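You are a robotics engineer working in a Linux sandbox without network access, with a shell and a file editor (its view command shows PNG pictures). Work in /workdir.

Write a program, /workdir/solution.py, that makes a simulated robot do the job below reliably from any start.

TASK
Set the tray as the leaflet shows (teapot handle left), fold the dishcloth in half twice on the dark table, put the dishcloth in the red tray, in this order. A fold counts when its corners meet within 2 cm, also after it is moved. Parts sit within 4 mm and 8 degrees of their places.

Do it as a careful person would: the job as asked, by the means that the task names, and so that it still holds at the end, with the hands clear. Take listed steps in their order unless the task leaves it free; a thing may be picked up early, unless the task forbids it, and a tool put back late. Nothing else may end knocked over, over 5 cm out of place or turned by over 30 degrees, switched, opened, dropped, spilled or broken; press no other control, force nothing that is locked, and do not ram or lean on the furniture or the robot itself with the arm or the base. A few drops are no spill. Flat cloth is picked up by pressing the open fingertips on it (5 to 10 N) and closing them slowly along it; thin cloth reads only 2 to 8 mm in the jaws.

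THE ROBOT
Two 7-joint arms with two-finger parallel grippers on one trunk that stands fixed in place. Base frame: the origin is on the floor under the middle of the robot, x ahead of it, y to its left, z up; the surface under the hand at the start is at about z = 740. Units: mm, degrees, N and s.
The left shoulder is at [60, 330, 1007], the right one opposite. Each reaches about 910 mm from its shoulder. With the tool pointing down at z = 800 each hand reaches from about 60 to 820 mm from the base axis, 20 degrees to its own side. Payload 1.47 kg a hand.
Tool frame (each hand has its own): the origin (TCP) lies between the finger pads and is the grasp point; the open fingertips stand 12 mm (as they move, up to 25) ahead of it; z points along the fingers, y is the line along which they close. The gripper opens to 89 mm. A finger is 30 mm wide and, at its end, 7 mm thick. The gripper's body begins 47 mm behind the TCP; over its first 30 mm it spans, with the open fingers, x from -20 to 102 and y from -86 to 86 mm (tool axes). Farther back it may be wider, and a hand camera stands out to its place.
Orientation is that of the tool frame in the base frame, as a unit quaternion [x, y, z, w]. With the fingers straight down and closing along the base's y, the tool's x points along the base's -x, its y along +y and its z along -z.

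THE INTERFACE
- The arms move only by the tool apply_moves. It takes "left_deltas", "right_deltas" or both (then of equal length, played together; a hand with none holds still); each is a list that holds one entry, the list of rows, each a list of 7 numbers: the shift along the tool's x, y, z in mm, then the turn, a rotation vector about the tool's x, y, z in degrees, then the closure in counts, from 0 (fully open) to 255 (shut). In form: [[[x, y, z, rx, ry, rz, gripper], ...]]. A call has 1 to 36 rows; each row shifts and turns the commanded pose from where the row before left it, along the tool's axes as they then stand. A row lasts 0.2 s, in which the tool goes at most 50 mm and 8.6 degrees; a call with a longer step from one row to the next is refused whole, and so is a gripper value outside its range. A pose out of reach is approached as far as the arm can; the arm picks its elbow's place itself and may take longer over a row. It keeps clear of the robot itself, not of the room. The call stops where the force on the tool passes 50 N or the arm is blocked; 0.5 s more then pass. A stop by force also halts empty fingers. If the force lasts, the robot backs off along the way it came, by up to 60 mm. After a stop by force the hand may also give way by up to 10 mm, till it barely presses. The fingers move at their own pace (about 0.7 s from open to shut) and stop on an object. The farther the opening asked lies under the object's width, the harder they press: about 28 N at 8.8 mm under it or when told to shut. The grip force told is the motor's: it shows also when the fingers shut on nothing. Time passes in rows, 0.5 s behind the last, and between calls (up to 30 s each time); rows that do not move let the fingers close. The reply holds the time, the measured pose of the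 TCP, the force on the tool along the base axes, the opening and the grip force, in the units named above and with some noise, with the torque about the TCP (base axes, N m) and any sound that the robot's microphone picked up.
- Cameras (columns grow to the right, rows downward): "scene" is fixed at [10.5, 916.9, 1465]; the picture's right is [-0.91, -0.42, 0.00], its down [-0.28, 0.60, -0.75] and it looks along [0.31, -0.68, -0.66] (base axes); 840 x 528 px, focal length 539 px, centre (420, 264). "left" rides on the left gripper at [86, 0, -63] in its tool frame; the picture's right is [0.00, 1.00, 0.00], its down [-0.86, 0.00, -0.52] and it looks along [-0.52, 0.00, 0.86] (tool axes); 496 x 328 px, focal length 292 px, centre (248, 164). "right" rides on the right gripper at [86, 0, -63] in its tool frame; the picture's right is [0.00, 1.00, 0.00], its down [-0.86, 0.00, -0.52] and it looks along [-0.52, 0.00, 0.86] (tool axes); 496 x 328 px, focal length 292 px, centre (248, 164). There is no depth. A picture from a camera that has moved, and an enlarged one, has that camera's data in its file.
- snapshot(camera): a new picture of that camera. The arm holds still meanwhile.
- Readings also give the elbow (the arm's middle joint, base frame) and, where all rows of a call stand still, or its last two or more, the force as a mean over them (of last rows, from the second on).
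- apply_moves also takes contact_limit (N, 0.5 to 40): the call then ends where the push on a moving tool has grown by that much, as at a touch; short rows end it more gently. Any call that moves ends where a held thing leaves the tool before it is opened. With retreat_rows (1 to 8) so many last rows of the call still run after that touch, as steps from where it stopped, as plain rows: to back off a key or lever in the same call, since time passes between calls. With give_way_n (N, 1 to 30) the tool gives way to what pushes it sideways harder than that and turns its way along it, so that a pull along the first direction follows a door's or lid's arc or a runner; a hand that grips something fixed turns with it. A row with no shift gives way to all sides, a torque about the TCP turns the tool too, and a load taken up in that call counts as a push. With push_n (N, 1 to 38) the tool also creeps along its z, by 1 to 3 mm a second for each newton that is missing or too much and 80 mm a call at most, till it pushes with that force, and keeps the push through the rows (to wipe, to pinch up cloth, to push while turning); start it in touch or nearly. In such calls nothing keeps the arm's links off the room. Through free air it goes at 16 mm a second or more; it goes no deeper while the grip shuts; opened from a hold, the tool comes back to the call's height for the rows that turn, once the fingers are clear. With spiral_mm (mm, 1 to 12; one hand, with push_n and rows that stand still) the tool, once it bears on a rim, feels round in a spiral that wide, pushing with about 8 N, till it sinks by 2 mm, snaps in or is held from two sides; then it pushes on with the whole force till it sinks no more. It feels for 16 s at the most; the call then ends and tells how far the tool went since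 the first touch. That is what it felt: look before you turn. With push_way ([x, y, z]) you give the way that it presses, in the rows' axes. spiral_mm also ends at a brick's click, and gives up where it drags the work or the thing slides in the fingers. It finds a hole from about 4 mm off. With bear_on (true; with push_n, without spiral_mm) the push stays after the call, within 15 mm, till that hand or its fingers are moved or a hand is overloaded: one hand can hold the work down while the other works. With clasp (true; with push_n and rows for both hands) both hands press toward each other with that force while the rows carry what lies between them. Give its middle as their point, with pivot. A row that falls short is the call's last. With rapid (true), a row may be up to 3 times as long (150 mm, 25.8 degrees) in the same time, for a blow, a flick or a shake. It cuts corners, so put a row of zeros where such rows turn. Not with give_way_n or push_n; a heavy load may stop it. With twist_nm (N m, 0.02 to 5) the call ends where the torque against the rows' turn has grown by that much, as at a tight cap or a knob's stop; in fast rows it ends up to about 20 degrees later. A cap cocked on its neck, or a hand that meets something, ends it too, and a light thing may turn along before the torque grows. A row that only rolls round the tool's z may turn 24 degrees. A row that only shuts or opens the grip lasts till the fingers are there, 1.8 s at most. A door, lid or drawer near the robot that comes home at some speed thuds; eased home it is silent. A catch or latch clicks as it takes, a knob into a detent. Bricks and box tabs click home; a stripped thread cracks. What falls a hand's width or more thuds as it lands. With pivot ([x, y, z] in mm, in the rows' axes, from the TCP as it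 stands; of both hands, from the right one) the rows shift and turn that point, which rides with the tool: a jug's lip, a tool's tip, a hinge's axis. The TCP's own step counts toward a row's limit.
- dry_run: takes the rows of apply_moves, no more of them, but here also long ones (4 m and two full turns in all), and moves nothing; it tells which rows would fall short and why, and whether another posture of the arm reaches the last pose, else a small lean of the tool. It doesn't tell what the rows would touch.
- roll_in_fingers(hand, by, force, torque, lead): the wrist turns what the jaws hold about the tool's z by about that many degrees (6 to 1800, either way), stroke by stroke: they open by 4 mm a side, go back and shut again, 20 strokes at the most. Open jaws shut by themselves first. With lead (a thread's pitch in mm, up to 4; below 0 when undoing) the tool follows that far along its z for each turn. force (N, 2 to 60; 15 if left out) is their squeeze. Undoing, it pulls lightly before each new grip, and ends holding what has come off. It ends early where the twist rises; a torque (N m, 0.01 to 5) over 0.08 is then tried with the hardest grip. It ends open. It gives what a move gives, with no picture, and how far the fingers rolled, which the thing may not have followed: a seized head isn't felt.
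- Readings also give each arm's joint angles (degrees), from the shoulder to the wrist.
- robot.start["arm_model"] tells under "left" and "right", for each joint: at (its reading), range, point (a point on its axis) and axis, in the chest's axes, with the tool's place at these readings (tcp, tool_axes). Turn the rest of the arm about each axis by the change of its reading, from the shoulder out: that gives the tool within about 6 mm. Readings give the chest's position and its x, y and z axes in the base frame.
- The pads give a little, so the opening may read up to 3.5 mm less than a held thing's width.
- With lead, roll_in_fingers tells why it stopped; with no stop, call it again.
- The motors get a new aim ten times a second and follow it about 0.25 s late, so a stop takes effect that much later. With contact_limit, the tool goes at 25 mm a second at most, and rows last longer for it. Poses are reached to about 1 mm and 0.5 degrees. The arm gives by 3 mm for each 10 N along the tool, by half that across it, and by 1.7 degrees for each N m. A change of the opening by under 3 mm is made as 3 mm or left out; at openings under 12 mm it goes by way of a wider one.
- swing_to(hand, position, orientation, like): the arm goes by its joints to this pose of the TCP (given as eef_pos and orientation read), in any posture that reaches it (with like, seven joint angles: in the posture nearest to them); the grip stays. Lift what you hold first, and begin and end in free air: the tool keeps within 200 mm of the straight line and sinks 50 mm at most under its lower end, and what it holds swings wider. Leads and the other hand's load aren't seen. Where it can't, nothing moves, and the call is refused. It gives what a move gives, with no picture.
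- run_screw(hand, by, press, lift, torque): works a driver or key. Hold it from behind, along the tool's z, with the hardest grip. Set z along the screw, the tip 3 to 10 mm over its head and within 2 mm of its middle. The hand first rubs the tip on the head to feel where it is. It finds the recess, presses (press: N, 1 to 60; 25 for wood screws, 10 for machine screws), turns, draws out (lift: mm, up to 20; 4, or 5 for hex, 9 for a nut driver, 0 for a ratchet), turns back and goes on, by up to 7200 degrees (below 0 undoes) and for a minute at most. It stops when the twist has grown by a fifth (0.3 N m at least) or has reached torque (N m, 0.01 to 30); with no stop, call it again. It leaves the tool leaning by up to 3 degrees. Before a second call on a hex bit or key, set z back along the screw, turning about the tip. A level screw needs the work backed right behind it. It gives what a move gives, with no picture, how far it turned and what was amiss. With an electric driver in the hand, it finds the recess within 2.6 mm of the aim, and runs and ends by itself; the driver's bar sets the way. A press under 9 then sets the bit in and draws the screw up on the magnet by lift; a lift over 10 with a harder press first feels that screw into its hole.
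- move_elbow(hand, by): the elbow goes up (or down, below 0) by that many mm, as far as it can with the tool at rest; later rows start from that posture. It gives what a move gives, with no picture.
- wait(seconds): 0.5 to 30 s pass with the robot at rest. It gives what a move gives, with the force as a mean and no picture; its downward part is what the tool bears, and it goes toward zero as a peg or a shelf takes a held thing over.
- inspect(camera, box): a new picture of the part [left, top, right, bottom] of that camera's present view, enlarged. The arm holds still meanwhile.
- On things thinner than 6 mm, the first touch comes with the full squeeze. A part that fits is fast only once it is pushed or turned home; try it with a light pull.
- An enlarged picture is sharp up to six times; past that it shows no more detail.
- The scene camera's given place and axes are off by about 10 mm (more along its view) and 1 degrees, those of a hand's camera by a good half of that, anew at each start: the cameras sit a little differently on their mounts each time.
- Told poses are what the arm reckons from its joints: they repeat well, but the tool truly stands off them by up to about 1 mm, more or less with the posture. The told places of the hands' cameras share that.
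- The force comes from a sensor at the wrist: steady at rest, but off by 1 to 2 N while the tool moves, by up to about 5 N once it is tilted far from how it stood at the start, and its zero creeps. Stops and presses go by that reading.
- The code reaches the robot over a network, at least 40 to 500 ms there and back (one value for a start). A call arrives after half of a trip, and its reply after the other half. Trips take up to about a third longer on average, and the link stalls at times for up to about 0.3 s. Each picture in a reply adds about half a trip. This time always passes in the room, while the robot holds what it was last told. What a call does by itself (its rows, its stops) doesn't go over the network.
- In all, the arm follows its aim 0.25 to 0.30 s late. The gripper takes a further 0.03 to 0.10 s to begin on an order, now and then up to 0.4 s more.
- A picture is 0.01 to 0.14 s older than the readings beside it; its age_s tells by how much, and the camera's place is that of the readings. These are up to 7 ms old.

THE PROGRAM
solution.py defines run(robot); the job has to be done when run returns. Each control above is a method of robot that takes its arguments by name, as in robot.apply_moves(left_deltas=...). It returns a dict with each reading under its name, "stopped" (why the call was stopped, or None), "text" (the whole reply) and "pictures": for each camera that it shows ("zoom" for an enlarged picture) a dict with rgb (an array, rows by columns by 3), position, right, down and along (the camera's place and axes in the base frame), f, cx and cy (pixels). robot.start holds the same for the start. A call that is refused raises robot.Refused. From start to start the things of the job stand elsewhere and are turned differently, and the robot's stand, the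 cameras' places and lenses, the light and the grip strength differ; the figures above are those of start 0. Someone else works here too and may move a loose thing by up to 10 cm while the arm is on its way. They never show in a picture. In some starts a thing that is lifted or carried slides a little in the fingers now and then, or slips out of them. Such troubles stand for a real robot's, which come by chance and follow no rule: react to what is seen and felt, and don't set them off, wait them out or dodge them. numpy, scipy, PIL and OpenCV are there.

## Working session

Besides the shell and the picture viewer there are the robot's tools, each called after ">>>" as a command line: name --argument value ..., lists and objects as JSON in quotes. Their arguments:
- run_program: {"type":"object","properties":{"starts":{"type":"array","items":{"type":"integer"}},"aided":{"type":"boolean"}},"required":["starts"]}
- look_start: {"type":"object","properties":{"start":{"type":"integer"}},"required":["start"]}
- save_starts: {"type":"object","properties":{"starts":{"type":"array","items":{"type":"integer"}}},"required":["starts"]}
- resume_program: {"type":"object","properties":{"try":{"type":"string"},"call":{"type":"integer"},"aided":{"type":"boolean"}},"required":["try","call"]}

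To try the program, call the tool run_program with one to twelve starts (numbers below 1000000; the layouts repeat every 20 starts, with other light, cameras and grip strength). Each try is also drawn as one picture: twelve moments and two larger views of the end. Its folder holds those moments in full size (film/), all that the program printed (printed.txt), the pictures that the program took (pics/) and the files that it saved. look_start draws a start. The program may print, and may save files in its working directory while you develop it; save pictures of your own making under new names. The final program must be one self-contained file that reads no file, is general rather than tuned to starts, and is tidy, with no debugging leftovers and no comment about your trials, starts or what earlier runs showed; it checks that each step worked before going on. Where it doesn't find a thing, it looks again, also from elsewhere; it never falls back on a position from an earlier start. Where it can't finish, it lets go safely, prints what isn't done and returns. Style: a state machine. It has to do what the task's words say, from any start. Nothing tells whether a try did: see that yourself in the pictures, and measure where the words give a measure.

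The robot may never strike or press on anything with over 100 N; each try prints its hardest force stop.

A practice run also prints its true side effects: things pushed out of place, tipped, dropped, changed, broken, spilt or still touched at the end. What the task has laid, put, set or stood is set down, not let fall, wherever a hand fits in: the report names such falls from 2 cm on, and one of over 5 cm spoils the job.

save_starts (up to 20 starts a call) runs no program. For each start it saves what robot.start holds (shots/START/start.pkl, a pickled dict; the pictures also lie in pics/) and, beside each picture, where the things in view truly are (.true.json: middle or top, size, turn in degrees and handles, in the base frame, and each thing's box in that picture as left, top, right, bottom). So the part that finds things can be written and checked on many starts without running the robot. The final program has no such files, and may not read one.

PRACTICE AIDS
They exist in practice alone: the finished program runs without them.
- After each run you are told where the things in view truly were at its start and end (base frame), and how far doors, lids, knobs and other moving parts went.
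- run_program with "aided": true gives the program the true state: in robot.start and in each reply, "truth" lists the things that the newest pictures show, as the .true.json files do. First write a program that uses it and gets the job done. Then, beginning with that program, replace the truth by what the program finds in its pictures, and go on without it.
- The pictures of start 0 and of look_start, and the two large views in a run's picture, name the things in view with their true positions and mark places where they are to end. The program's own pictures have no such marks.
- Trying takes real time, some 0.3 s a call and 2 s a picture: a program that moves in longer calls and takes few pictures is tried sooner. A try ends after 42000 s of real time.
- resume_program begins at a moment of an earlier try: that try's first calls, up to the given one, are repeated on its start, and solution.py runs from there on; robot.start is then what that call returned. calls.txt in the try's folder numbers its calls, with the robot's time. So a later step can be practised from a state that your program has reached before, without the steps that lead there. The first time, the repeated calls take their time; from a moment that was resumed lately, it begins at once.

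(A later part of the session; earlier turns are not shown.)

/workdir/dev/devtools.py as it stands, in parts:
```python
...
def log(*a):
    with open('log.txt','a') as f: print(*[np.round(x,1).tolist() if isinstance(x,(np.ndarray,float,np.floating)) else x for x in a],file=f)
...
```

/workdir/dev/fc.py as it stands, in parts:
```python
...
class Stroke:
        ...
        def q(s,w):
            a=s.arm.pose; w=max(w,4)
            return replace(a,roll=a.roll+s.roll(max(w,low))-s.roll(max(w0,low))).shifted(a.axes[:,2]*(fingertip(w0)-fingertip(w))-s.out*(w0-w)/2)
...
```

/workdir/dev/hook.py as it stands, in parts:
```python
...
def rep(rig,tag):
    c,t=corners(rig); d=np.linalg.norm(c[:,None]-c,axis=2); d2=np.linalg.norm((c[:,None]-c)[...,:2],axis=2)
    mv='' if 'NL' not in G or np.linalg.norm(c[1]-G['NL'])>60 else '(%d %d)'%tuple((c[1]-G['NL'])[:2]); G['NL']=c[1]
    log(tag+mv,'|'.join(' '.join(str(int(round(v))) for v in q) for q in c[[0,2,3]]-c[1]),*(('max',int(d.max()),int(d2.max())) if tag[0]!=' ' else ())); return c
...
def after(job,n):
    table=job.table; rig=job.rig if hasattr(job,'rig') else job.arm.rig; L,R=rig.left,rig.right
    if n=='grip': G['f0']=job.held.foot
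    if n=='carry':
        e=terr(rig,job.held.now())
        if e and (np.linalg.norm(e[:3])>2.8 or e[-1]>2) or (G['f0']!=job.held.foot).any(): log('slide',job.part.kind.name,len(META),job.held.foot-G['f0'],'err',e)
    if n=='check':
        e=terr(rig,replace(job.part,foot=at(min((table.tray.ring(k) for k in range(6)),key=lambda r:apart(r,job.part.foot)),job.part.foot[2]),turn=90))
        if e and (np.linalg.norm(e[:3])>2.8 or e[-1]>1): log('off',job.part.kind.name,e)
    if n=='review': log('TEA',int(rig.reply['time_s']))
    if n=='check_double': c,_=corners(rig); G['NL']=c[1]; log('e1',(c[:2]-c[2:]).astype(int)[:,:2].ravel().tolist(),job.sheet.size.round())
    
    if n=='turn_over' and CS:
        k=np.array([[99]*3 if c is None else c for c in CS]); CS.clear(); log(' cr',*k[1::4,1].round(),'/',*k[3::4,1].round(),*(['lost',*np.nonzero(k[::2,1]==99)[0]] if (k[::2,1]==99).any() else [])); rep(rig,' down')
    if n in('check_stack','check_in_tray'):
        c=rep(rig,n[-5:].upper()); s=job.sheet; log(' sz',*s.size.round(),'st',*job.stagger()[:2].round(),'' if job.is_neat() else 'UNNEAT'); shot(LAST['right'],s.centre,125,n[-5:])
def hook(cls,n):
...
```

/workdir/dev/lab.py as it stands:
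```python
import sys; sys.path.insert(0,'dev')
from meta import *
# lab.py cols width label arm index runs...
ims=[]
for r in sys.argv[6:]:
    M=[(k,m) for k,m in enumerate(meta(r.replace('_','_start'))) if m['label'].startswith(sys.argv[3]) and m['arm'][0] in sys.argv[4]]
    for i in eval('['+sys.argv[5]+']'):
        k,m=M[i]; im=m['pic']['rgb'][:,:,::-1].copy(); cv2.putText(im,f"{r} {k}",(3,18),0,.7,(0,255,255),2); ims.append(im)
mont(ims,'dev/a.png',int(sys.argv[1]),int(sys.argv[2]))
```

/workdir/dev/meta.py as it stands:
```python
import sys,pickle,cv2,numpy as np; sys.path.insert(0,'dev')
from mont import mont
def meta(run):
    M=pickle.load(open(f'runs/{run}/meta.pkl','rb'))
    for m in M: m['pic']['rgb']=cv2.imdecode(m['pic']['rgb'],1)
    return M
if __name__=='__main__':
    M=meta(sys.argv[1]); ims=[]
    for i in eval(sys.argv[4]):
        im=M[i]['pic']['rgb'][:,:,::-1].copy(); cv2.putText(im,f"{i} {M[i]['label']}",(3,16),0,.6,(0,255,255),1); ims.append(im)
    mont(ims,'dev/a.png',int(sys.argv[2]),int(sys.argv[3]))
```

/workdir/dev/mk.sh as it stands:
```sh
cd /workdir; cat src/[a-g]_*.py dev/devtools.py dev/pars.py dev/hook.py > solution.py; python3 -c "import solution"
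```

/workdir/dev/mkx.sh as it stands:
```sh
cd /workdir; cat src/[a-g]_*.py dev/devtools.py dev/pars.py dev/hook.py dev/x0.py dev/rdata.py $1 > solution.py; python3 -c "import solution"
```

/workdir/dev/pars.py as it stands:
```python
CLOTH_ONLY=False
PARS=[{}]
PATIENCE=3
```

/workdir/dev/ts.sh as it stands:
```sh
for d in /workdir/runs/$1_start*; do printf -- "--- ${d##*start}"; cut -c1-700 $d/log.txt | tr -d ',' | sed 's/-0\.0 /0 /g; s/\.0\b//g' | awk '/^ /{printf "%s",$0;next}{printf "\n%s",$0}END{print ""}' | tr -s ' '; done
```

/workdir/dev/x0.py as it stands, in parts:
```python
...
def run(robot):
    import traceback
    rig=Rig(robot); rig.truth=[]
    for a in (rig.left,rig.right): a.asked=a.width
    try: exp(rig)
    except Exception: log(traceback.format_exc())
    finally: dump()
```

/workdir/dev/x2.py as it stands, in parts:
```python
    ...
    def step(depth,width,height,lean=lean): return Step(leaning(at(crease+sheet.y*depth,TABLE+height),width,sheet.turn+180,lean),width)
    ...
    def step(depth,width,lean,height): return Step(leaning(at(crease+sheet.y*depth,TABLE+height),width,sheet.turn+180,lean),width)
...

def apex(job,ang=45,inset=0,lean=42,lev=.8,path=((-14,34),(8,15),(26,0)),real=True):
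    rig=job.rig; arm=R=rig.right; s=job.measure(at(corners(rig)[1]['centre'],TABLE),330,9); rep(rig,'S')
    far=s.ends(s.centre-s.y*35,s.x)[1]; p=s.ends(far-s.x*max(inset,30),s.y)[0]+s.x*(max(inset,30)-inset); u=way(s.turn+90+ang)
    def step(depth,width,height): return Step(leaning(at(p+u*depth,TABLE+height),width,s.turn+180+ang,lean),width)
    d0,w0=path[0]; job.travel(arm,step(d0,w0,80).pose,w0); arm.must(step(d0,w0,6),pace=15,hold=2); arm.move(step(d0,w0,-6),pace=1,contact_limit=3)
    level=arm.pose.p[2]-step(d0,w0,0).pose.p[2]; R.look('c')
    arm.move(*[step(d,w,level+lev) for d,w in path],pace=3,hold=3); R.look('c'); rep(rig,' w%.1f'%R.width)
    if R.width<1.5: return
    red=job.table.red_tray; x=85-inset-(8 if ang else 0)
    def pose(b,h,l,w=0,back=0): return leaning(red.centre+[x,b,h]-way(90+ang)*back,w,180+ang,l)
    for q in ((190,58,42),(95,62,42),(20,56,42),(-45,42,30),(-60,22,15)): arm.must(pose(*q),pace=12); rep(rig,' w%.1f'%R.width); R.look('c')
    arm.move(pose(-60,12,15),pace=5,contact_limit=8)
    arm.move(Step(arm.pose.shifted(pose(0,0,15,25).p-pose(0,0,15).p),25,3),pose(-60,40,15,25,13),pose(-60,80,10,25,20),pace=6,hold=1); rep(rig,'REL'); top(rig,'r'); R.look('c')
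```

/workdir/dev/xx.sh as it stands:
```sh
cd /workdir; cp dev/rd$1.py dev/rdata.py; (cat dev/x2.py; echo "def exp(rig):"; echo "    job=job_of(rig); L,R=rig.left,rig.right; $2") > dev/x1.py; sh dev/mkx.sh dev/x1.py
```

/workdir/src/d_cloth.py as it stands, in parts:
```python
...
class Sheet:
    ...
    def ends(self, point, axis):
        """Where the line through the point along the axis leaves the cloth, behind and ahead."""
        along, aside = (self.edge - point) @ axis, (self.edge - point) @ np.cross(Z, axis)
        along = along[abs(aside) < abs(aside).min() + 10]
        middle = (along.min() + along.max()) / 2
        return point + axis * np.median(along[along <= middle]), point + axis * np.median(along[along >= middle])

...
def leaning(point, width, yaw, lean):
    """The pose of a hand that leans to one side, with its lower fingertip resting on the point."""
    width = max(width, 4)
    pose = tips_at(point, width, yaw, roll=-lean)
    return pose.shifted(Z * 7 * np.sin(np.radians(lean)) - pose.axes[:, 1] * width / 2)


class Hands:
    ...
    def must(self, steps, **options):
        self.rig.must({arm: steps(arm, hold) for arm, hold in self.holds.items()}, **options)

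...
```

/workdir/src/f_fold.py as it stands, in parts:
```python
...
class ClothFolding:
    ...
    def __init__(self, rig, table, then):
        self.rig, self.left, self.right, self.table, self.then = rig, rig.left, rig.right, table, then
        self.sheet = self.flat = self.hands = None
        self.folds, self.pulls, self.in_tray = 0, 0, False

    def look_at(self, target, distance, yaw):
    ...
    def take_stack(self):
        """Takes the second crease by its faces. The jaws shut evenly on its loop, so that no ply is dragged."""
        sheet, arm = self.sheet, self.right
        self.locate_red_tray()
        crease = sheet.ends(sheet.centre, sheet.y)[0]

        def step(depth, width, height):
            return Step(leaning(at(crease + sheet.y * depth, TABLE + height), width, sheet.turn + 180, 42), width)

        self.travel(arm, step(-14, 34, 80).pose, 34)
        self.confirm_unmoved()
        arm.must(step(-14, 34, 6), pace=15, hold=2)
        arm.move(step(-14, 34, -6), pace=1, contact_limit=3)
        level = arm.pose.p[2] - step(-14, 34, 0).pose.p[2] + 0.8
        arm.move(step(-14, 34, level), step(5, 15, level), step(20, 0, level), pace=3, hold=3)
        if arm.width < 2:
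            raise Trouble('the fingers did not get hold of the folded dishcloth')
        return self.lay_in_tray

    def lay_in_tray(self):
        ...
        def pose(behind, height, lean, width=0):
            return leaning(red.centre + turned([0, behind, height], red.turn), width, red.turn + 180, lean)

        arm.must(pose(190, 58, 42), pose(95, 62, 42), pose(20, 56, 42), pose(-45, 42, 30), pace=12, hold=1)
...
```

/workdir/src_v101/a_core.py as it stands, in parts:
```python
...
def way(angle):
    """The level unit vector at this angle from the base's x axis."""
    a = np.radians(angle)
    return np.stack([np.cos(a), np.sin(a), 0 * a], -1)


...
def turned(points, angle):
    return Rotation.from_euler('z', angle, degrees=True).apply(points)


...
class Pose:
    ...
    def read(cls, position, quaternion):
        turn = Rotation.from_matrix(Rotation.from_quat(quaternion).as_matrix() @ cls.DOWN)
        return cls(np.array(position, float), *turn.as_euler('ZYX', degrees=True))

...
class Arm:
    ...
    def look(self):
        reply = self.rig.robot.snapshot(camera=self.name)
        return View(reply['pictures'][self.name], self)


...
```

```bash
cd /workdir; sh dev/ts.sh 127; python3 dev/lab.py 4 380 c r 0,1,2,3,4,5,6,7 127_168 || python3 dev/lab.py 4 380 c r 0,1 127_168
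```

```text
--- 168
S 15 3 5|12 -12 4|11 -3 -1 max 17 16 w2.3(-4 2) 13 2 5|11 -14 4|10 -3 -1 w2.1 13 0 7|8 -16 6|10 -4 -1 w2.1 14 -2 7|5 -17 7|9 -6 -1 w2.1(18 -54) 12 -5 6|1 -19 4|8 -7 -2 w2.1 7 -8 1|-5 -9 -12|9 -2 -9 w2.1(-1 -5) 8 -3 0|-5 -6 -15|9 -1 -10
REL(0 -1) 8 -3 0|-5 -5 -16|10 -1 -10 max 20 15
```

View /workdir/dev/a.png

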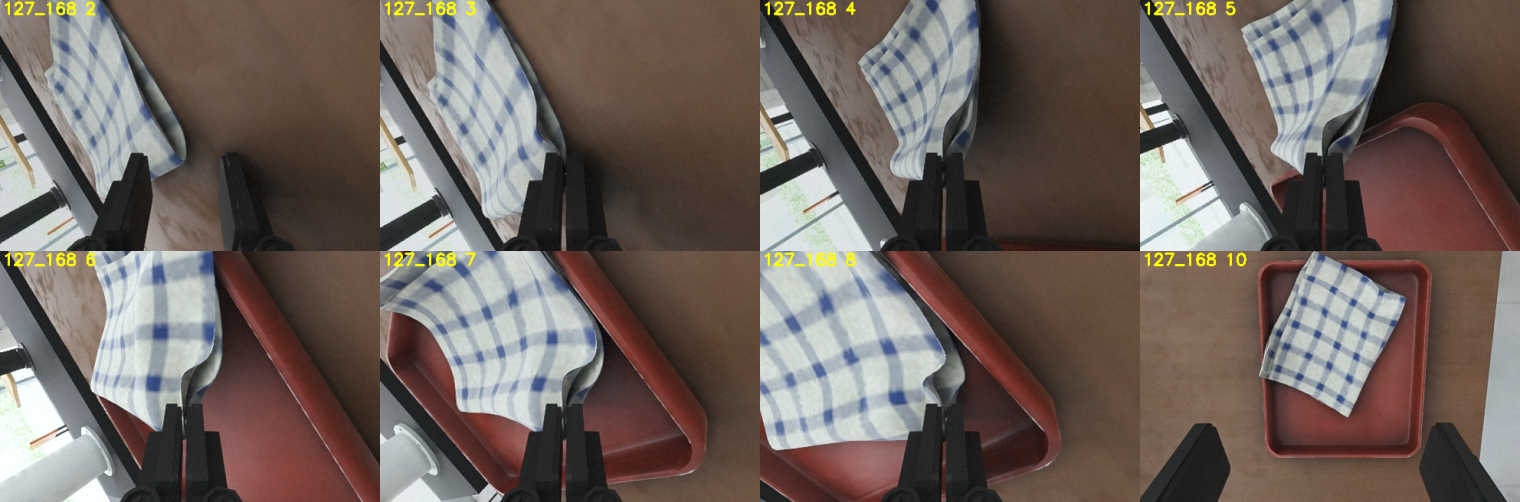

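```bash
cd /workdir; python3 - <<'E'
s=open('dev/x2.py').read()
s=s.replace("""    for q in ((190,58,42),(95,62,42),(20,56,42),(-45,42,30),(-60,22,15)): arm.must(pose(*q),pace=12); rep(rig,' w%.1f'%R.width); R.look('c')
""","""    for qs in ([step(40,0,80).pose,step(110,0,190).pose],[step(150,0,250).pose],[pose(-60,250,30,0,195)],[pose(-60,205,42,0,195),pose(-60,150,42,0,120)],[pose(-60,70,42,0,30)],[pose(-60,42,30,0,10),pose(-60,22,15)]): arm.must(*qs,pace=15); rep(rig,' w%.1f'%R.width); R.look('c')
""")
open('dev/x2.py','w').write(s)
E
sh dev/xx.sh 168 "apex(job)"
```

```text
(no output)
```

>>> resume_program --try "101_start168" --call 258 --aided true

```text
start 168: the program ran to its end; ended at 470 s after 21 calls; force stops 0; side effects: tasting towel is still touched; picture: runs/128_start168/film.png
truly, at the start (base frame, mm): clay teapot middle [324.0, 327.0, 772.0], turned -3.0 degrees; tea strainer middle [302.0, 192.0, 758.0], turned 75.0 degrees; teapot lid middle [299.0, 106.0, 756.0], turned 96.0 degrees; green tea caddy middle [401.0, 210.0, 775.0], turned 91.0 degrees; caddy lid middle [417.0, 93.0, 750.0], turned -84.0 degrees; tasting cup middle [323.0, 465.0, 765.0], turned 72.0 degrees; tasting cup middle [492.0, 542.0, 765.0], turned -27.0 degrees; tasting cup middle [629.0, 555.0, 765.0], turned 134.0 degrees; tasting cup middle [429.0, 456.0, 765.0], turned -8.0 degrees; dishcloth middle [425.0, -88.0, 741.0], its own corners [[251.0, 57.0, 741.0], [248.0, -217.0, 741.0], [591.0, -227.0, 741.0], [594.0, 47.0, 742.0]], 100% lying open; dark table top [580.0, 50.0, 740.0], turned -90.0 degrees; towel basket top [450.0, -350.0, 745.0], turned -90.0 degrees; bamboo tea tray middle [535.0, 275.0, 748.0], turned -90.0 degrees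; tea tray leaflet middle [762.0, 263.0, 873.0], turned -84.0 degrees
truly, at the end (base frame, mm): clay teapot middle [581.0, 321.0, 780.0], turned 179.0 degrees; tea strainer middle [569.0, 296.0, 796.0], turned 105.0 degrees; teapot lid middle [569.0, 296.0, 823.0], turned 135.0 degrees; green tea caddy middle [575.0, 188.0, 783.0], turned 71.0 degrees; caddy lid middle [575.0, 188.0, 814.0], turned -114.0 degrees; tasting cup middle [482.0, 244.0, 773.0], turned -77.0 degrees; tasting cup middle [482.0, 308.0, 773.0], turned 73.0 degrees; tasting cup middle [483.0, 372.0, 773.0], turned 145.0 degrees; tasting cup middle [483.0, 180.0, 773.0], turned -48.0 degrees; dishcloth middle [585.0, -416.0, 897.0], its own corners [[595.0, -436.0, 784.0], [591.0, -427.0, 792.0], [593.0, -422.0, 808.0], [594.0, -445.0, 795.0]], 11% lying open; dark table top [580.0, 50.0, 740.0], turned -90.0 degrees; towel basket top [450.0, -350.0, 745.0], turned -90.0 degrees; bamboo tea tray middle [535.0, 275.0, 748.0], turned -90.0 degrees; red tray middle [450.0, -350.0, 755.0], turned -90.0 degrees; tea tray leaflet middle [762.0, 263.0, 873.0], turned -84.0 degrees
```

```bash
cd /workdir; sh dev/ts.sh 128; python3 dev/lab.py 4 380 c r 1,2,3,4,5,6,7,8 128_168 || python3 dev/lab.py 4 380 c r 0,1 128_168
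```

```text
--- 168
S 15 3 5|12 -12 4|11 -3 -1 max 17 16 w2.9(-2 1) 14 2 4|11 -13 4|11 -3 -1 w2.3 10 8 0|14 -2 9|12 -23 0 w2.3(8 10) -5 12 8|-7 17 25|-1 -13 10
STOP 470.4 the move fell short [('right' [606 -422 1016] [-30 64 68 24 -34 129 -39])] ['right hand out of reach approached as far as the arm can: row 1 (row 1: the arm is stretched; short by 13 mm and 0 degrees)']
Traceback (most recent call last): File "solution.py" line 1926 in run try: exp(rig) ~~~^^^^^ File "solution.py" line 2155 in exp job=job_of(rig); LR=rig.leftrig.right; apex(job) ~~~~^^^^^ File "solution.py" line 2151 in apex for qs in ([step(40080).posestep(1100190).pose][step(1500250).pose][pose(-60250300195)][pose(-60205420195)pose(-60150420120)][pose(-607042030)][pose(-604230010)pose(-602215)]): arm.must(*qspace=15); rep(rig' w%.1f'%R.width); R.look('c') ~~~~~~~~^^^^^^^^^^^^^ File "solution.py" line 184 in must self.rig.must({self: steps} **options) ~~~~~~~~~~~~~^^^^^^^^^^^^^^^^^^^^^^^^^^ File "solution.py" line 256 in must raise Trouble(f'a move did not get through ({stop})')
<run_path>.Trouble: a move did not get through (the move fell short)
Traceback (most recent call last):
  File "/workdir/dev/lab.py", line 8, in <module>
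    k,m=M[i]; im=m['pic']['rgb'][:,:,::-1].copy(); cv2.putText(im,f"{r} {k}",(3,18),0,.7,(0,255,255),2); ims.append(im)
        ~^^^
IndexError: list index out of range
```

View /workdir/dev/a.png

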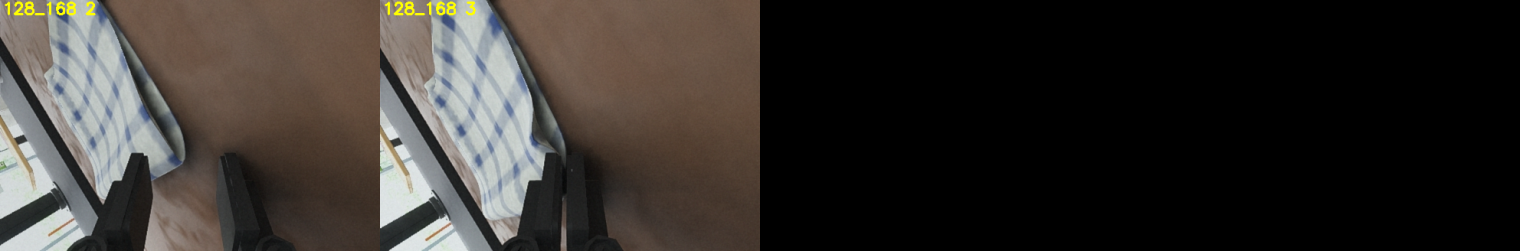

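```bash
cd /workdir; python3 - <<'E'
s=open('dev/x2.py').read()
s=s.replace("[step(150,0,250).pose],[pose(-60,250,30,0,195)],[pose(-60,205,42,0,195),pose(-60,150,42,0,120)],[pose(-60,70,42,0,30)],[pose(-60,42,30,0,10),pose(-60,22,15)]","[step(150,0,250).pose],[pose(-60,250,42,0,-215)],[pose(-60,205,42,0,-200),pose(-60,150,42,0,-130)],[pose(-60,70,42,0,-50)],[pose(-60,42,30,0,-20),pose(-60,22,15)]")
open('dev/x2.py','w').write(s)
s=open('dev/x0.py').read(); print(s)
E
sed -i 's/format_exc())/format_exc()[-250:])/' dev/x0.py; sh dev/xx.sh 168 "apex(job)"
```

```text
SS=[]
def side(rig,label):
    L=rig.left; c,_=corners(rig); p=at(c[1]+[-75,-60,0],TABLE+22)
    L.move(L.pose.raised_to(max(L.pose.p[2],TABLE+90)),Step(tips_at(p+Z*70,89,0,-20),89),tips_at(p,89,0,-20),hold=2)
    v=L.look(); u=v.project(c[1]).astype(int); im=np.ascontiguousarray(v.rgb[max(u[1]-110,0):,:,::-1][:140]).astype(np.uint8)
    cv2.putText(im,label,(3,18),0,.6,(0,255,255),2); SS.append(im); cv2.imwrite('s.png',np.vstack(SS)); L.move(L.pose.shifted(Z*60))
def run(robot):
    import traceback
    rig=Rig(robot); rig.truth=[]
    for a in (rig.left,rig.right): a.asked=a.width
    try: exp(rig)
    except Exception: log(traceback.format_exc())
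    finally: dump()
```

>>> resume_program --try "101_start168" --call 258 --aided true

```text
start 168: the program ran to its end; ended at 487 s after 38 calls; force stops 0; side effects: none; picture: runs/129_start168/film.png
truly, at the start (base frame, mm): clay teapot middle [324.0, 327.0, 772.0], turned -3.0 degrees; tea strainer middle [302.0, 192.0, 758.0], turned 75.0 degrees; teapot lid middle [299.0, 106.0, 756.0], turned 96.0 degrees; green tea caddy middle [401.0, 210.0, 775.0], turned 91.0 degrees; caddy lid middle [417.0, 93.0, 750.0], turned -84.0 degrees; tasting cup middle [323.0, 465.0, 765.0], turned 72.0 degrees; tasting cup middle [492.0, 542.0, 765.0], turned -27.0 degrees; tasting cup middle [629.0, 555.0, 765.0], turned 134.0 degrees; tasting cup middle [429.0, 456.0, 765.0], turned -8.0 degrees; dishcloth middle [425.0, -88.0, 741.0], its own corners [[251.0, 57.0, 741.0], [248.0, -217.0, 741.0], [591.0, -227.0, 741.0], [594.0, 47.0, 742.0]], 100% lying open; dark table top [580.0, 50.0, 740.0], turned -90.0 degrees; towel basket top [450.0, -350.0, 745.0], turned -90.0 degrees; bamboo tea tray middle [535.0, 275.0, 748.0], turned -90.0 degrees; tea tray leaflet middle [762.0, 263.0, 873.0], turned -84.0 degrees
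truly, at the end (base frame, mm): clay teapot middle [581.0, 321.0, 780.0], turned 179.0 degrees; tea strainer middle [569.0, 296.0, 796.0], turned 105.0 degrees; teapot lid middle [569.0, 296.0, 823.0], turned 135.0 degrees; green tea caddy middle [575.0, 188.0, 783.0], turned 71.0 degrees; caddy lid middle [575.0, 188.0, 814.0], turned -114.0 degrees; tasting cup middle [482.0, 244.0, 773.0], turned -77.0 degrees; tasting cup middle [482.0, 308.0, 773.0], turned 73.0 degrees; tasting cup middle [483.0, 372.0, 773.0], turned 145.0 degrees; tasting cup middle [483.0, 180.0, 773.0], turned -48.0 degrees; dishcloth middle [449.0, -366.0, 751.0], its own corners [[355.0, -305.0, 746.0], [365.0, -300.0, 753.0], [373.0, -327.0, 758.0], [363.0, -321.0, 746.0]], 29% lying open; dark table top [580.0, 50.0, 740.0], turned -90.0 degrees; towel basket top [450.0, -350.0, 745.0], turned -90.0 degrees; red tray middle [450.0, -350.0, 755.0], turned -90.0 degrees; bamboo tea tray middle [535.0, 275.0, 748.0], turned -90.0 degrees; tea tray leaflet middle [762.0, 263.0, 873.0], turned -84.0 degrees
```

```bash
cd /workdir; sh dev/ts.sh 129; python3 dev/lab.py 4 380 c r 1,2,3,4,5,6,7,8 129_168 2>/dev/null
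```

```text
--- 168
S 15 3 5|12 -12 4|11 -3 -1 max 17 16 w2.3(-4 2) 14 2 5|12 -14 4|11 -3 -1 w2.3 12 -7 0|-3 -22 22|4 -19 0 w2.3(-21 -13) 7 11 10|-8 9 38|-2 -5 11 w2.3 8 10 10|-7 7 37|-2 -3 9 w2.3(8 4) 13 4 5|11 -24 5|3 -18 0 w2.1(1 0) 12 3 7|11 -26 7|2 -18 0 w2.1(-9 -23) 10 5 7|17 -23 12|8 -16 0
REL(-3 -2) 10 5 7|18 -22 12|8 -16 0 max 30 28
```

View /workdir/dev/a.png

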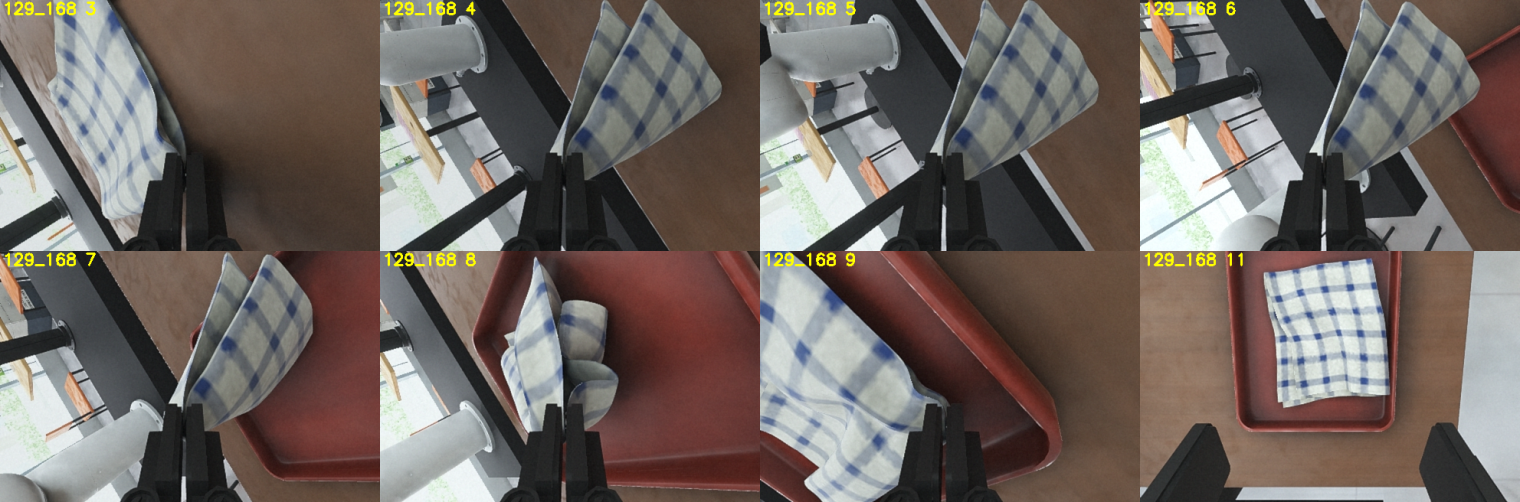

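```bash
cd /workdir; python3 - <<'E'
import re
s=open('dev/x2.py').read()
i=s.index("    for qs in ([step(40,0,80)"); j=s.index("\n",i)
s=s[:i]+"    for q in ((190,58,42),(95,62,42),(20,56,42),(-45,42,30),(-60,22,15)): arm.must(pose(*q),pace=12); rep(rig,' w%.1f'%R.width) if q[0] in (190,-60) else 0; R.look('c')"+s[j:]
s=s.replace("path=((-14,34),(8,15),(26,0)),real=True)","path=((-14,34),(8,15),(26,0)),tw=0)").replace("-way(90+ang)*back,w,180+ang,l)","-way(90+ang)*back,w,180+ang+tw,l)")
open('dev/x2.py','w').write(s)
E
sh dev/xx.sh 168 "apex(job,0,40,path=((-14,34),(5,15),(20,0)),tw=8)"
```

```text
(no output)
```

>>> resume_program --try "101_start168" --call 258 --aided true

```text
start 168: the program ran to its end; ended at 476 s after 32 calls; force stops 0; side effects: none; picture: runs/130_start168/film.png
truly, at the start (base frame, mm): clay teapot middle [324.0, 327.0, 772.0], turned -3.0 degrees; tea strainer middle [302.0, 192.0, 758.0], turned 75.0 degrees; teapot lid middle [299.0, 106.0, 756.0], turned 96.0 degrees; green tea caddy middle [401.0, 210.0, 775.0], turned 91.0 degrees; caddy lid middle [417.0, 93.0, 750.0], turned -84.0 degrees; tasting cup middle [323.0, 465.0, 765.0], turned 72.0 degrees; tasting cup middle [492.0, 542.0, 765.0], turned -27.0 degrees; tasting cup middle [629.0, 555.0, 765.0], turned 134.0 degrees; tasting cup middle [429.0, 456.0, 765.0], turned -8.0 degrees; dishcloth middle [425.0, -88.0, 741.0], its own corners [[251.0, 57.0, 741.0], [248.0, -217.0, 741.0], [591.0, -227.0, 741.0], [594.0, 47.0, 742.0]], 100% lying open; dark table top [580.0, 50.0, 740.0], turned -90.0 degrees; towel basket top [450.0, -350.0, 745.0], turned -90.0 degrees; bamboo tea tray middle [535.0, 275.0, 748.0], turned -90.0 degrees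; tea tray leaflet middle [762.0, 263.0, 873.0], turned -84.0 degrees
truly, at the end (base frame, mm): clay teapot middle [581.0, 321.0, 780.0], turned 179.0 degrees; tea strainer middle [569.0, 296.0, 796.0], turned 105.0 degrees; teapot lid middle [569.0, 296.0, 823.0], turned 135.0 degrees; green tea caddy middle [575.0, 188.0, 783.0], turned 71.0 degrees; caddy lid middle [575.0, 188.0, 814.0], turned -114.0 degrees; tasting cup middle [482.0, 244.0, 773.0], turned -77.0 degrees; tasting cup middle [482.0, 308.0, 773.0], turned 73.0 degrees; tasting cup middle [483.0, 372.0, 773.0], turned 145.0 degrees; tasting cup middle [483.0, 180.0, 773.0], turned -48.0 degrees; dishcloth middle [453.0, -353.0, 749.0], its own corners [[366.0, -283.0, 747.0], [375.0, -285.0, 756.0], [371.0, -305.0, 755.0], [378.0, -285.0, 746.0]], 27% lying open; dark table top [580.0, 50.0, 740.0], turned -90.0 degrees; towel basket top [450.0, -350.0, 745.0], turned -90.0 degrees; red tray middle [450.0, -350.0, 755.0], turned -90.0 degrees; bamboo tea tray middle [535.0, 275.0, 748.0], turned -90.0 degrees; tea tray leaflet middle [762.0, 263.0, 873.0], turned -84.0 degrees
```

```bash
cd /workdir; sh dev/xx.sh 180 "apex(job,0,40,path=((-14,34),(5,15),(20,0)),tw=8)"
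```

```text
(no output)
```

>>> resume_program --try "122_start180" --call 350 --aided true

```text
start 180: the program ran to its end; ended at 644 s after 32 calls; force stops 0; side effects: none; picture: runs/131_start180/film.png
truly, at the start (base frame, mm): clay teapot middle [306.0, 307.0, 772.0], turned 4.0 degrees; tea strainer middle [249.0, 138.0, 758.0], turned 90.0 degrees; teapot lid middle [247.0, 55.0, 756.0], turned 78.0 degrees; green tea caddy middle [328.0, 168.0, 775.0], turned 87.0 degrees; caddy lid middle [338.0, 66.0, 750.0], turned 70.0 degrees; tasting cup middle [541.0, 437.0, 765.0], turned 134.0 degrees; tasting cup middle [255.0, 472.0, 765.0], turned -59.0 degrees; tasting cup middle [371.0, 447.0, 765.0], turned 74.0 degrees; tasting cup middle [432.0, 537.0, 765.0], turned -119.0 degrees; dishcloth middle [378.0, -133.0, 741.0], its own corners [[205.0, 13.0, 741.0], [200.0, -261.0, 741.0], [543.0, -273.0, 741.0], [548.0, 1.0, 742.0]], 100% lying open; dark table top [530.0, 0.0, 740.0], turned -90.0 degrees; bamboo tea tray middle [485.0, 225.0, 748.0], turned -90.0 degrees; tea tray leaflet middle [755.0, 148.0, 873.0], turned -90.0 degrees; red tray middle [400.0, -400.0, 755.0], turned -90.0 degrees
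truly, at the end (base frame, mm): clay teapot middle [532.0, 271.0, 780.0], turned 178.0 degrees; tea strainer middle [520.0, 245.0, 796.0], turned 99.0 degrees; teapot lid middle [521.0, 244.0, 823.0], turned 138.0 degrees; green tea caddy middle [526.0, 137.0, 783.0], turned 78.0 degrees; caddy lid middle [526.0, 137.0, 814.0], turned 80.0 degrees; tasting cup middle [433.0, 193.0, 773.0], turned 24.0 degrees; tasting cup middle [433.0, 257.0, 773.0], turned 141.0 degrees; tasting cup middle [433.0, 128.0, 773.0], turned 23.0 degrees; tasting cup middle [433.0, 322.0, 773.0], turned -59.0 degrees; dishcloth middle [399.0, -401.0, 749.0], its own corners [[311.0, -335.0, 748.0], [316.0, -338.0, 755.0], [314.0, -354.0, 754.0], [322.0, -336.0, 746.0]], 27% lying open; dark table top [530.0, 0.0, 740.0], turned -90.0 degrees; towel basket top [400.0, -400.0, 745.0], turned -90.0 degrees; red tray middle [400.0, -400.0, 755.0], turned -90.0 degrees; bamboo tea tray middle [485.0, 225.0, 748.0], turned -90.0 degrees; tea tray leaflet middle [755.0, 148.0, 873.0], turned -90.0 degrees
```

```bash
cd /workdir; sh dev/ts.sh 130; sh dev/ts.sh 131; python3 dev/lab.py 4 380 c r 1,3,4,7 130_168 131_180 2>/dev/null
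```

```text
--- 168
S 15 3 5|12 -12 4|11 -3 -1 max 17 16 w3.6(-3 2) 14 2 5|12 -13 4|11 -3 -1 w3.6 11 5 7|12 -10 6|11 -1 -1 w3.6 9 -1 8|5 -19 8|11 -2 -1
REL(-2 0) 9 -2 9|5 -22 8|12 -2 -1 max 23 22
--- 180
S 8 -5 7|10 -16 5|8 -5 -2 max 19 18 w2.9(-2 1) 8 -4 7|10 -16 6|9 -4 -2 w2.9 9 -2 6|11 -13 6|10 -3 -2 w2.9 7 -3 7|3 -18 6|11 -2 -2
REL(-5 0) 5 -3 7|3 -19 6|11 -1 -2 max 21 19
```

View /workdir/dev/a.png

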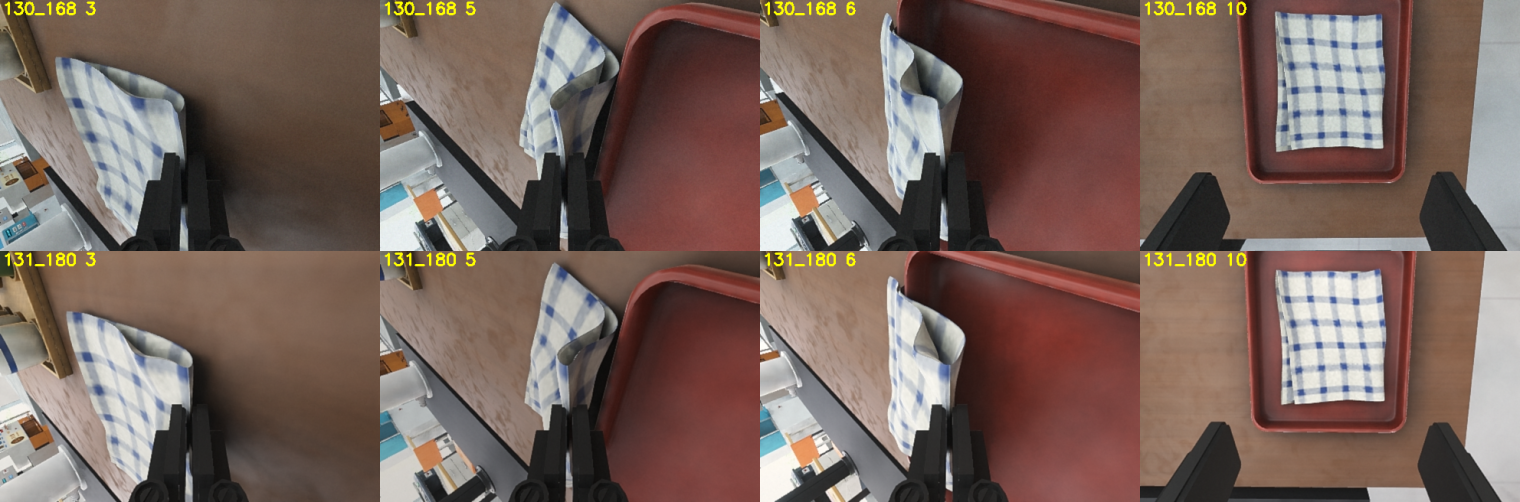

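```bash
cd /workdir; ls dev | tr '\n' ' '; cat > dev/fit2.py <<'E'
import glob,re
for f in sorted(glob.glob('runs/*/log.txt')):
    n=int(f[5:8]); s=open(f).read()
    if n<90 or ' down' not in s or 'e1' not in s: continue
    d=re.findall(r' down(\(.*?\))? (\S+) (\S+) \S+?\|(\S+) (\S+)',s); cr=re.findall(r' cr (.*)',s); a=re.findall(r'STACK(?:\(.*?\))? (.*?) max (\d+)',s); b=re.findall(r'_TRAY(?:\(.*?\))? (.*?) max (\d+)',s); w=re.findall(r' w (\S+) (\S+) sh',s)
    if not a: continue
    p=lambda t:[[int(v) for v in q.split()] for q in t.split('|')]
    A=p(a[0][0]); B=p(b[-1][0]) if b else None
    print(n,f[14:-8],'w',*w[-1] if w else '','cr',cr[-1].replace('.0','') if cr else '','dn',d[-1][2],d[-1][4],'b',A[0][1],'o',A[1][1]-A[2][1],'a',A[0][0],'>',(B[0][1],B[1][1]-B[2][1],b[-1][1]) if B else '')
E
python3 dev/fit2.py | tr -d "',"
```

```text
a.png az.py b.png c1.py c2.py cal9.pkl callno.py cl.py cmp.py cr.py devtools.py e1.py e10.py e11.py e12.py e2.py e3.py e4.py e5.py e6.py e7.py e8.py e9.py f1.py f10.py f11.py f12.py f13.py f14.py f15.py f16.py f2.py f2p.py f3.py f4.py f5.py f6.py f7.py f8.py f9.py fc.py g1.py g2.py g3.py h0.py h1.py h2.py h3.py hem.py hook.py keys.py lab.py lay.pkl lib0.py m0.png m1.png m2.png m3.png meta.py mid_pars.py mk.sh mkr.py mkr.sh mkt.sh mkx.sh mont.py pars.py plan.py pp.py prof.py r1.py r2.py r3.py rd138.py rd140.py rd143.py rd144.py rd153.py rd155.py rd156.py rd157.py rd159.py rd162.py rd167.py rd168.py rd170.py rd171.py rd180.py rdata.py rel.sh side.py sub.py sum.sh t1.py t2.py t3.py t4.py t5.py t6.py tab.py tmp ts.sh v1.py v10.py v11.py v12.py v13.py v14.py v15.py v16.py v17.py v18.py v2.py v3.py v4.py v5.py v6.py v7.py v8.py v9.py vis0.py vt.py x0.py x1.py x2.py xx.sh zr.py zs.py zz.py 100 155 w cr [-2 16] dn -49 -51 b 19 o 12 a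 -1 > (25 20 31)
100 157 w cr [-6 -2] dn -54 -60 b 1 o -3 a 7 > (-5 -8 15)
100 161 w cr [0 -2] dn -52 -52 b 5 o -3 a 8 > (-1 -3 17)
100 162 w cr [2 2] dn -55 -135 b 0 o -115 a -14 > 
100 163 w cr [4 -4] dn -51 -50 b 0 o -11 a -7 > (-2 -13 23)
100 164 w cr [-2 -3] dn -50 -50 b -5 o -12 a -2 > (-6 -12 18)
100 165 w cr [2 4] dn -55 -55 b -1 o -13 a -3 > (-2 -12 16)
100 166 w cr [2 -3] dn -51 -51 b -5 o -9 a -6 > (-6 -9 16)
101 155 w 6.5 11.5 cr -22 -12 -7 -6 / -8 -0 4 10 dn -51 -51 b -5 o -10 a -3 > (-7 -9 17)
101 162 w 11.5 3.7 cr -4 6 8 10 / -4 -2 4 8 dn -72 -75 b 21 o -3 a 17 > (29 -4 34)
101 163 w 5.2 12.8 cr -12 -7 -4 -2 / -7 -2 5 6 dn -50 -50 b -4 o -9 a 4 > (-4 -8 15)
101 167 w 6.8 3.5 cr -16 -2 -1 -1 / 0 0 1 4 dn -51 -51 b 10 o -5 a 11 > (16 -19 36)
101 168 w 6.5 4.7 cr -14 -9 -6 -3 / -6 0 -2 -0 dn -52 -52 b 3 o -9 a 15 > (0 -24 29)
101 169 w 5.9 3.6 cr -6 -1 -0 -0 / -1 -1 9 11 dn -51 -51 b 6 o -4 a 8 > (0 -5 17)
101 171 w 6.5 4.0 cr -4 -2 4 4 / -1 -2 4 6 dn -63 -63 b -19 o -39 a 80 > (25 -2 77)
122 180 w 8.7 9.3 cr -16 -8 -4 -2 -1 / -5 5 2 2 2 dn -60 -59 b -5 o -11 a 8 > 
122 181 w 8.4 12.0 cr -14 -1 0 1 / -12 -2 -2 -1 dn -70 -70 b -13 o -19 a -2 > (-9 -16 21)
122 182 w 6.5 4.0 cr -15 -8 -5 -4 -2 -2 -3 / -8 4 4 4 5 6 6 dn -58 -58 b -2 o -5 a 7 > (-4 -4 13)
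122 183 w 6.5 11.9 cr -18 -0 0 1 / -10 -8 -6 -2 dn -74 -74 b -2 o -8 a 10 > (-2 -5 15)
122 184 w 8.1 13.3 cr -16 -4 -4 -3 -3 / -8 4 4 4 4 dn -58 -57 b -4 o -5 a 10 > (-3 0 15)
122 185 w 8.8 12.8 cr -18 -10 -3 -2 / -11 -0 0 0 dn -56 -56 b -4 o -9 a 6 > (-3 -7 14)
122 186 w 5.7 4.4 cr -16 -13 -3 / -10 0 6 dn -50 -50 b 5 o -4 a 16 > (2 -4 17)
122 187 w 7.6 13.2 cr -20 -12 -6 -6 -5 -4 / -18 1 3 8 14 16 dn -44 -44 b 2 o -3 a 6 > (-2 -6 15)
```

```bash
cd /workdir; python3 - <<'E'
s=open('src/f_fold.py').read()
s=s.replace("self.folds, self.pulls, self.in_tray = 0, 0, False","self.folds, self.pulls, self.in_tray = 0, 0, False\n        self.off_middle = 0.0   # how far toward its tight end the second crease is taken")
s=s.replace("crease = sheet.ends(sheet.centre, sheet.y)[0]","crease = sheet.ends(sheet.centre + sheet.x * self.off_middle, sheet.y)[0]")
s=s.replace("""        if arm.width < 2:
""","""        if arm.width < 2:
            self.off_middle = min(self.off_middle + 15, 45)
""")
s=s.replace("""            return leaning(red.centre + turned([0, behind, height], red.turn), width, red.turn + 180, lean)
""","""            point = red.centre + turned([self.off_middle, behind, height], red.turn)
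            return leaning(point, width, red.turn + 180 + self.off_middle / 6, lean)
""")
open('src/f_fold.py','w').write(s)
s=open('dev/hook.py').read()
s=s.replace("    if n=='review':","    if n=='take_stack': log(' bw',R.width)\n    if n=='review':")
open('dev/hook.py','w').write(s)
E
sh dev/mk.sh
```

```text
(no output)
```

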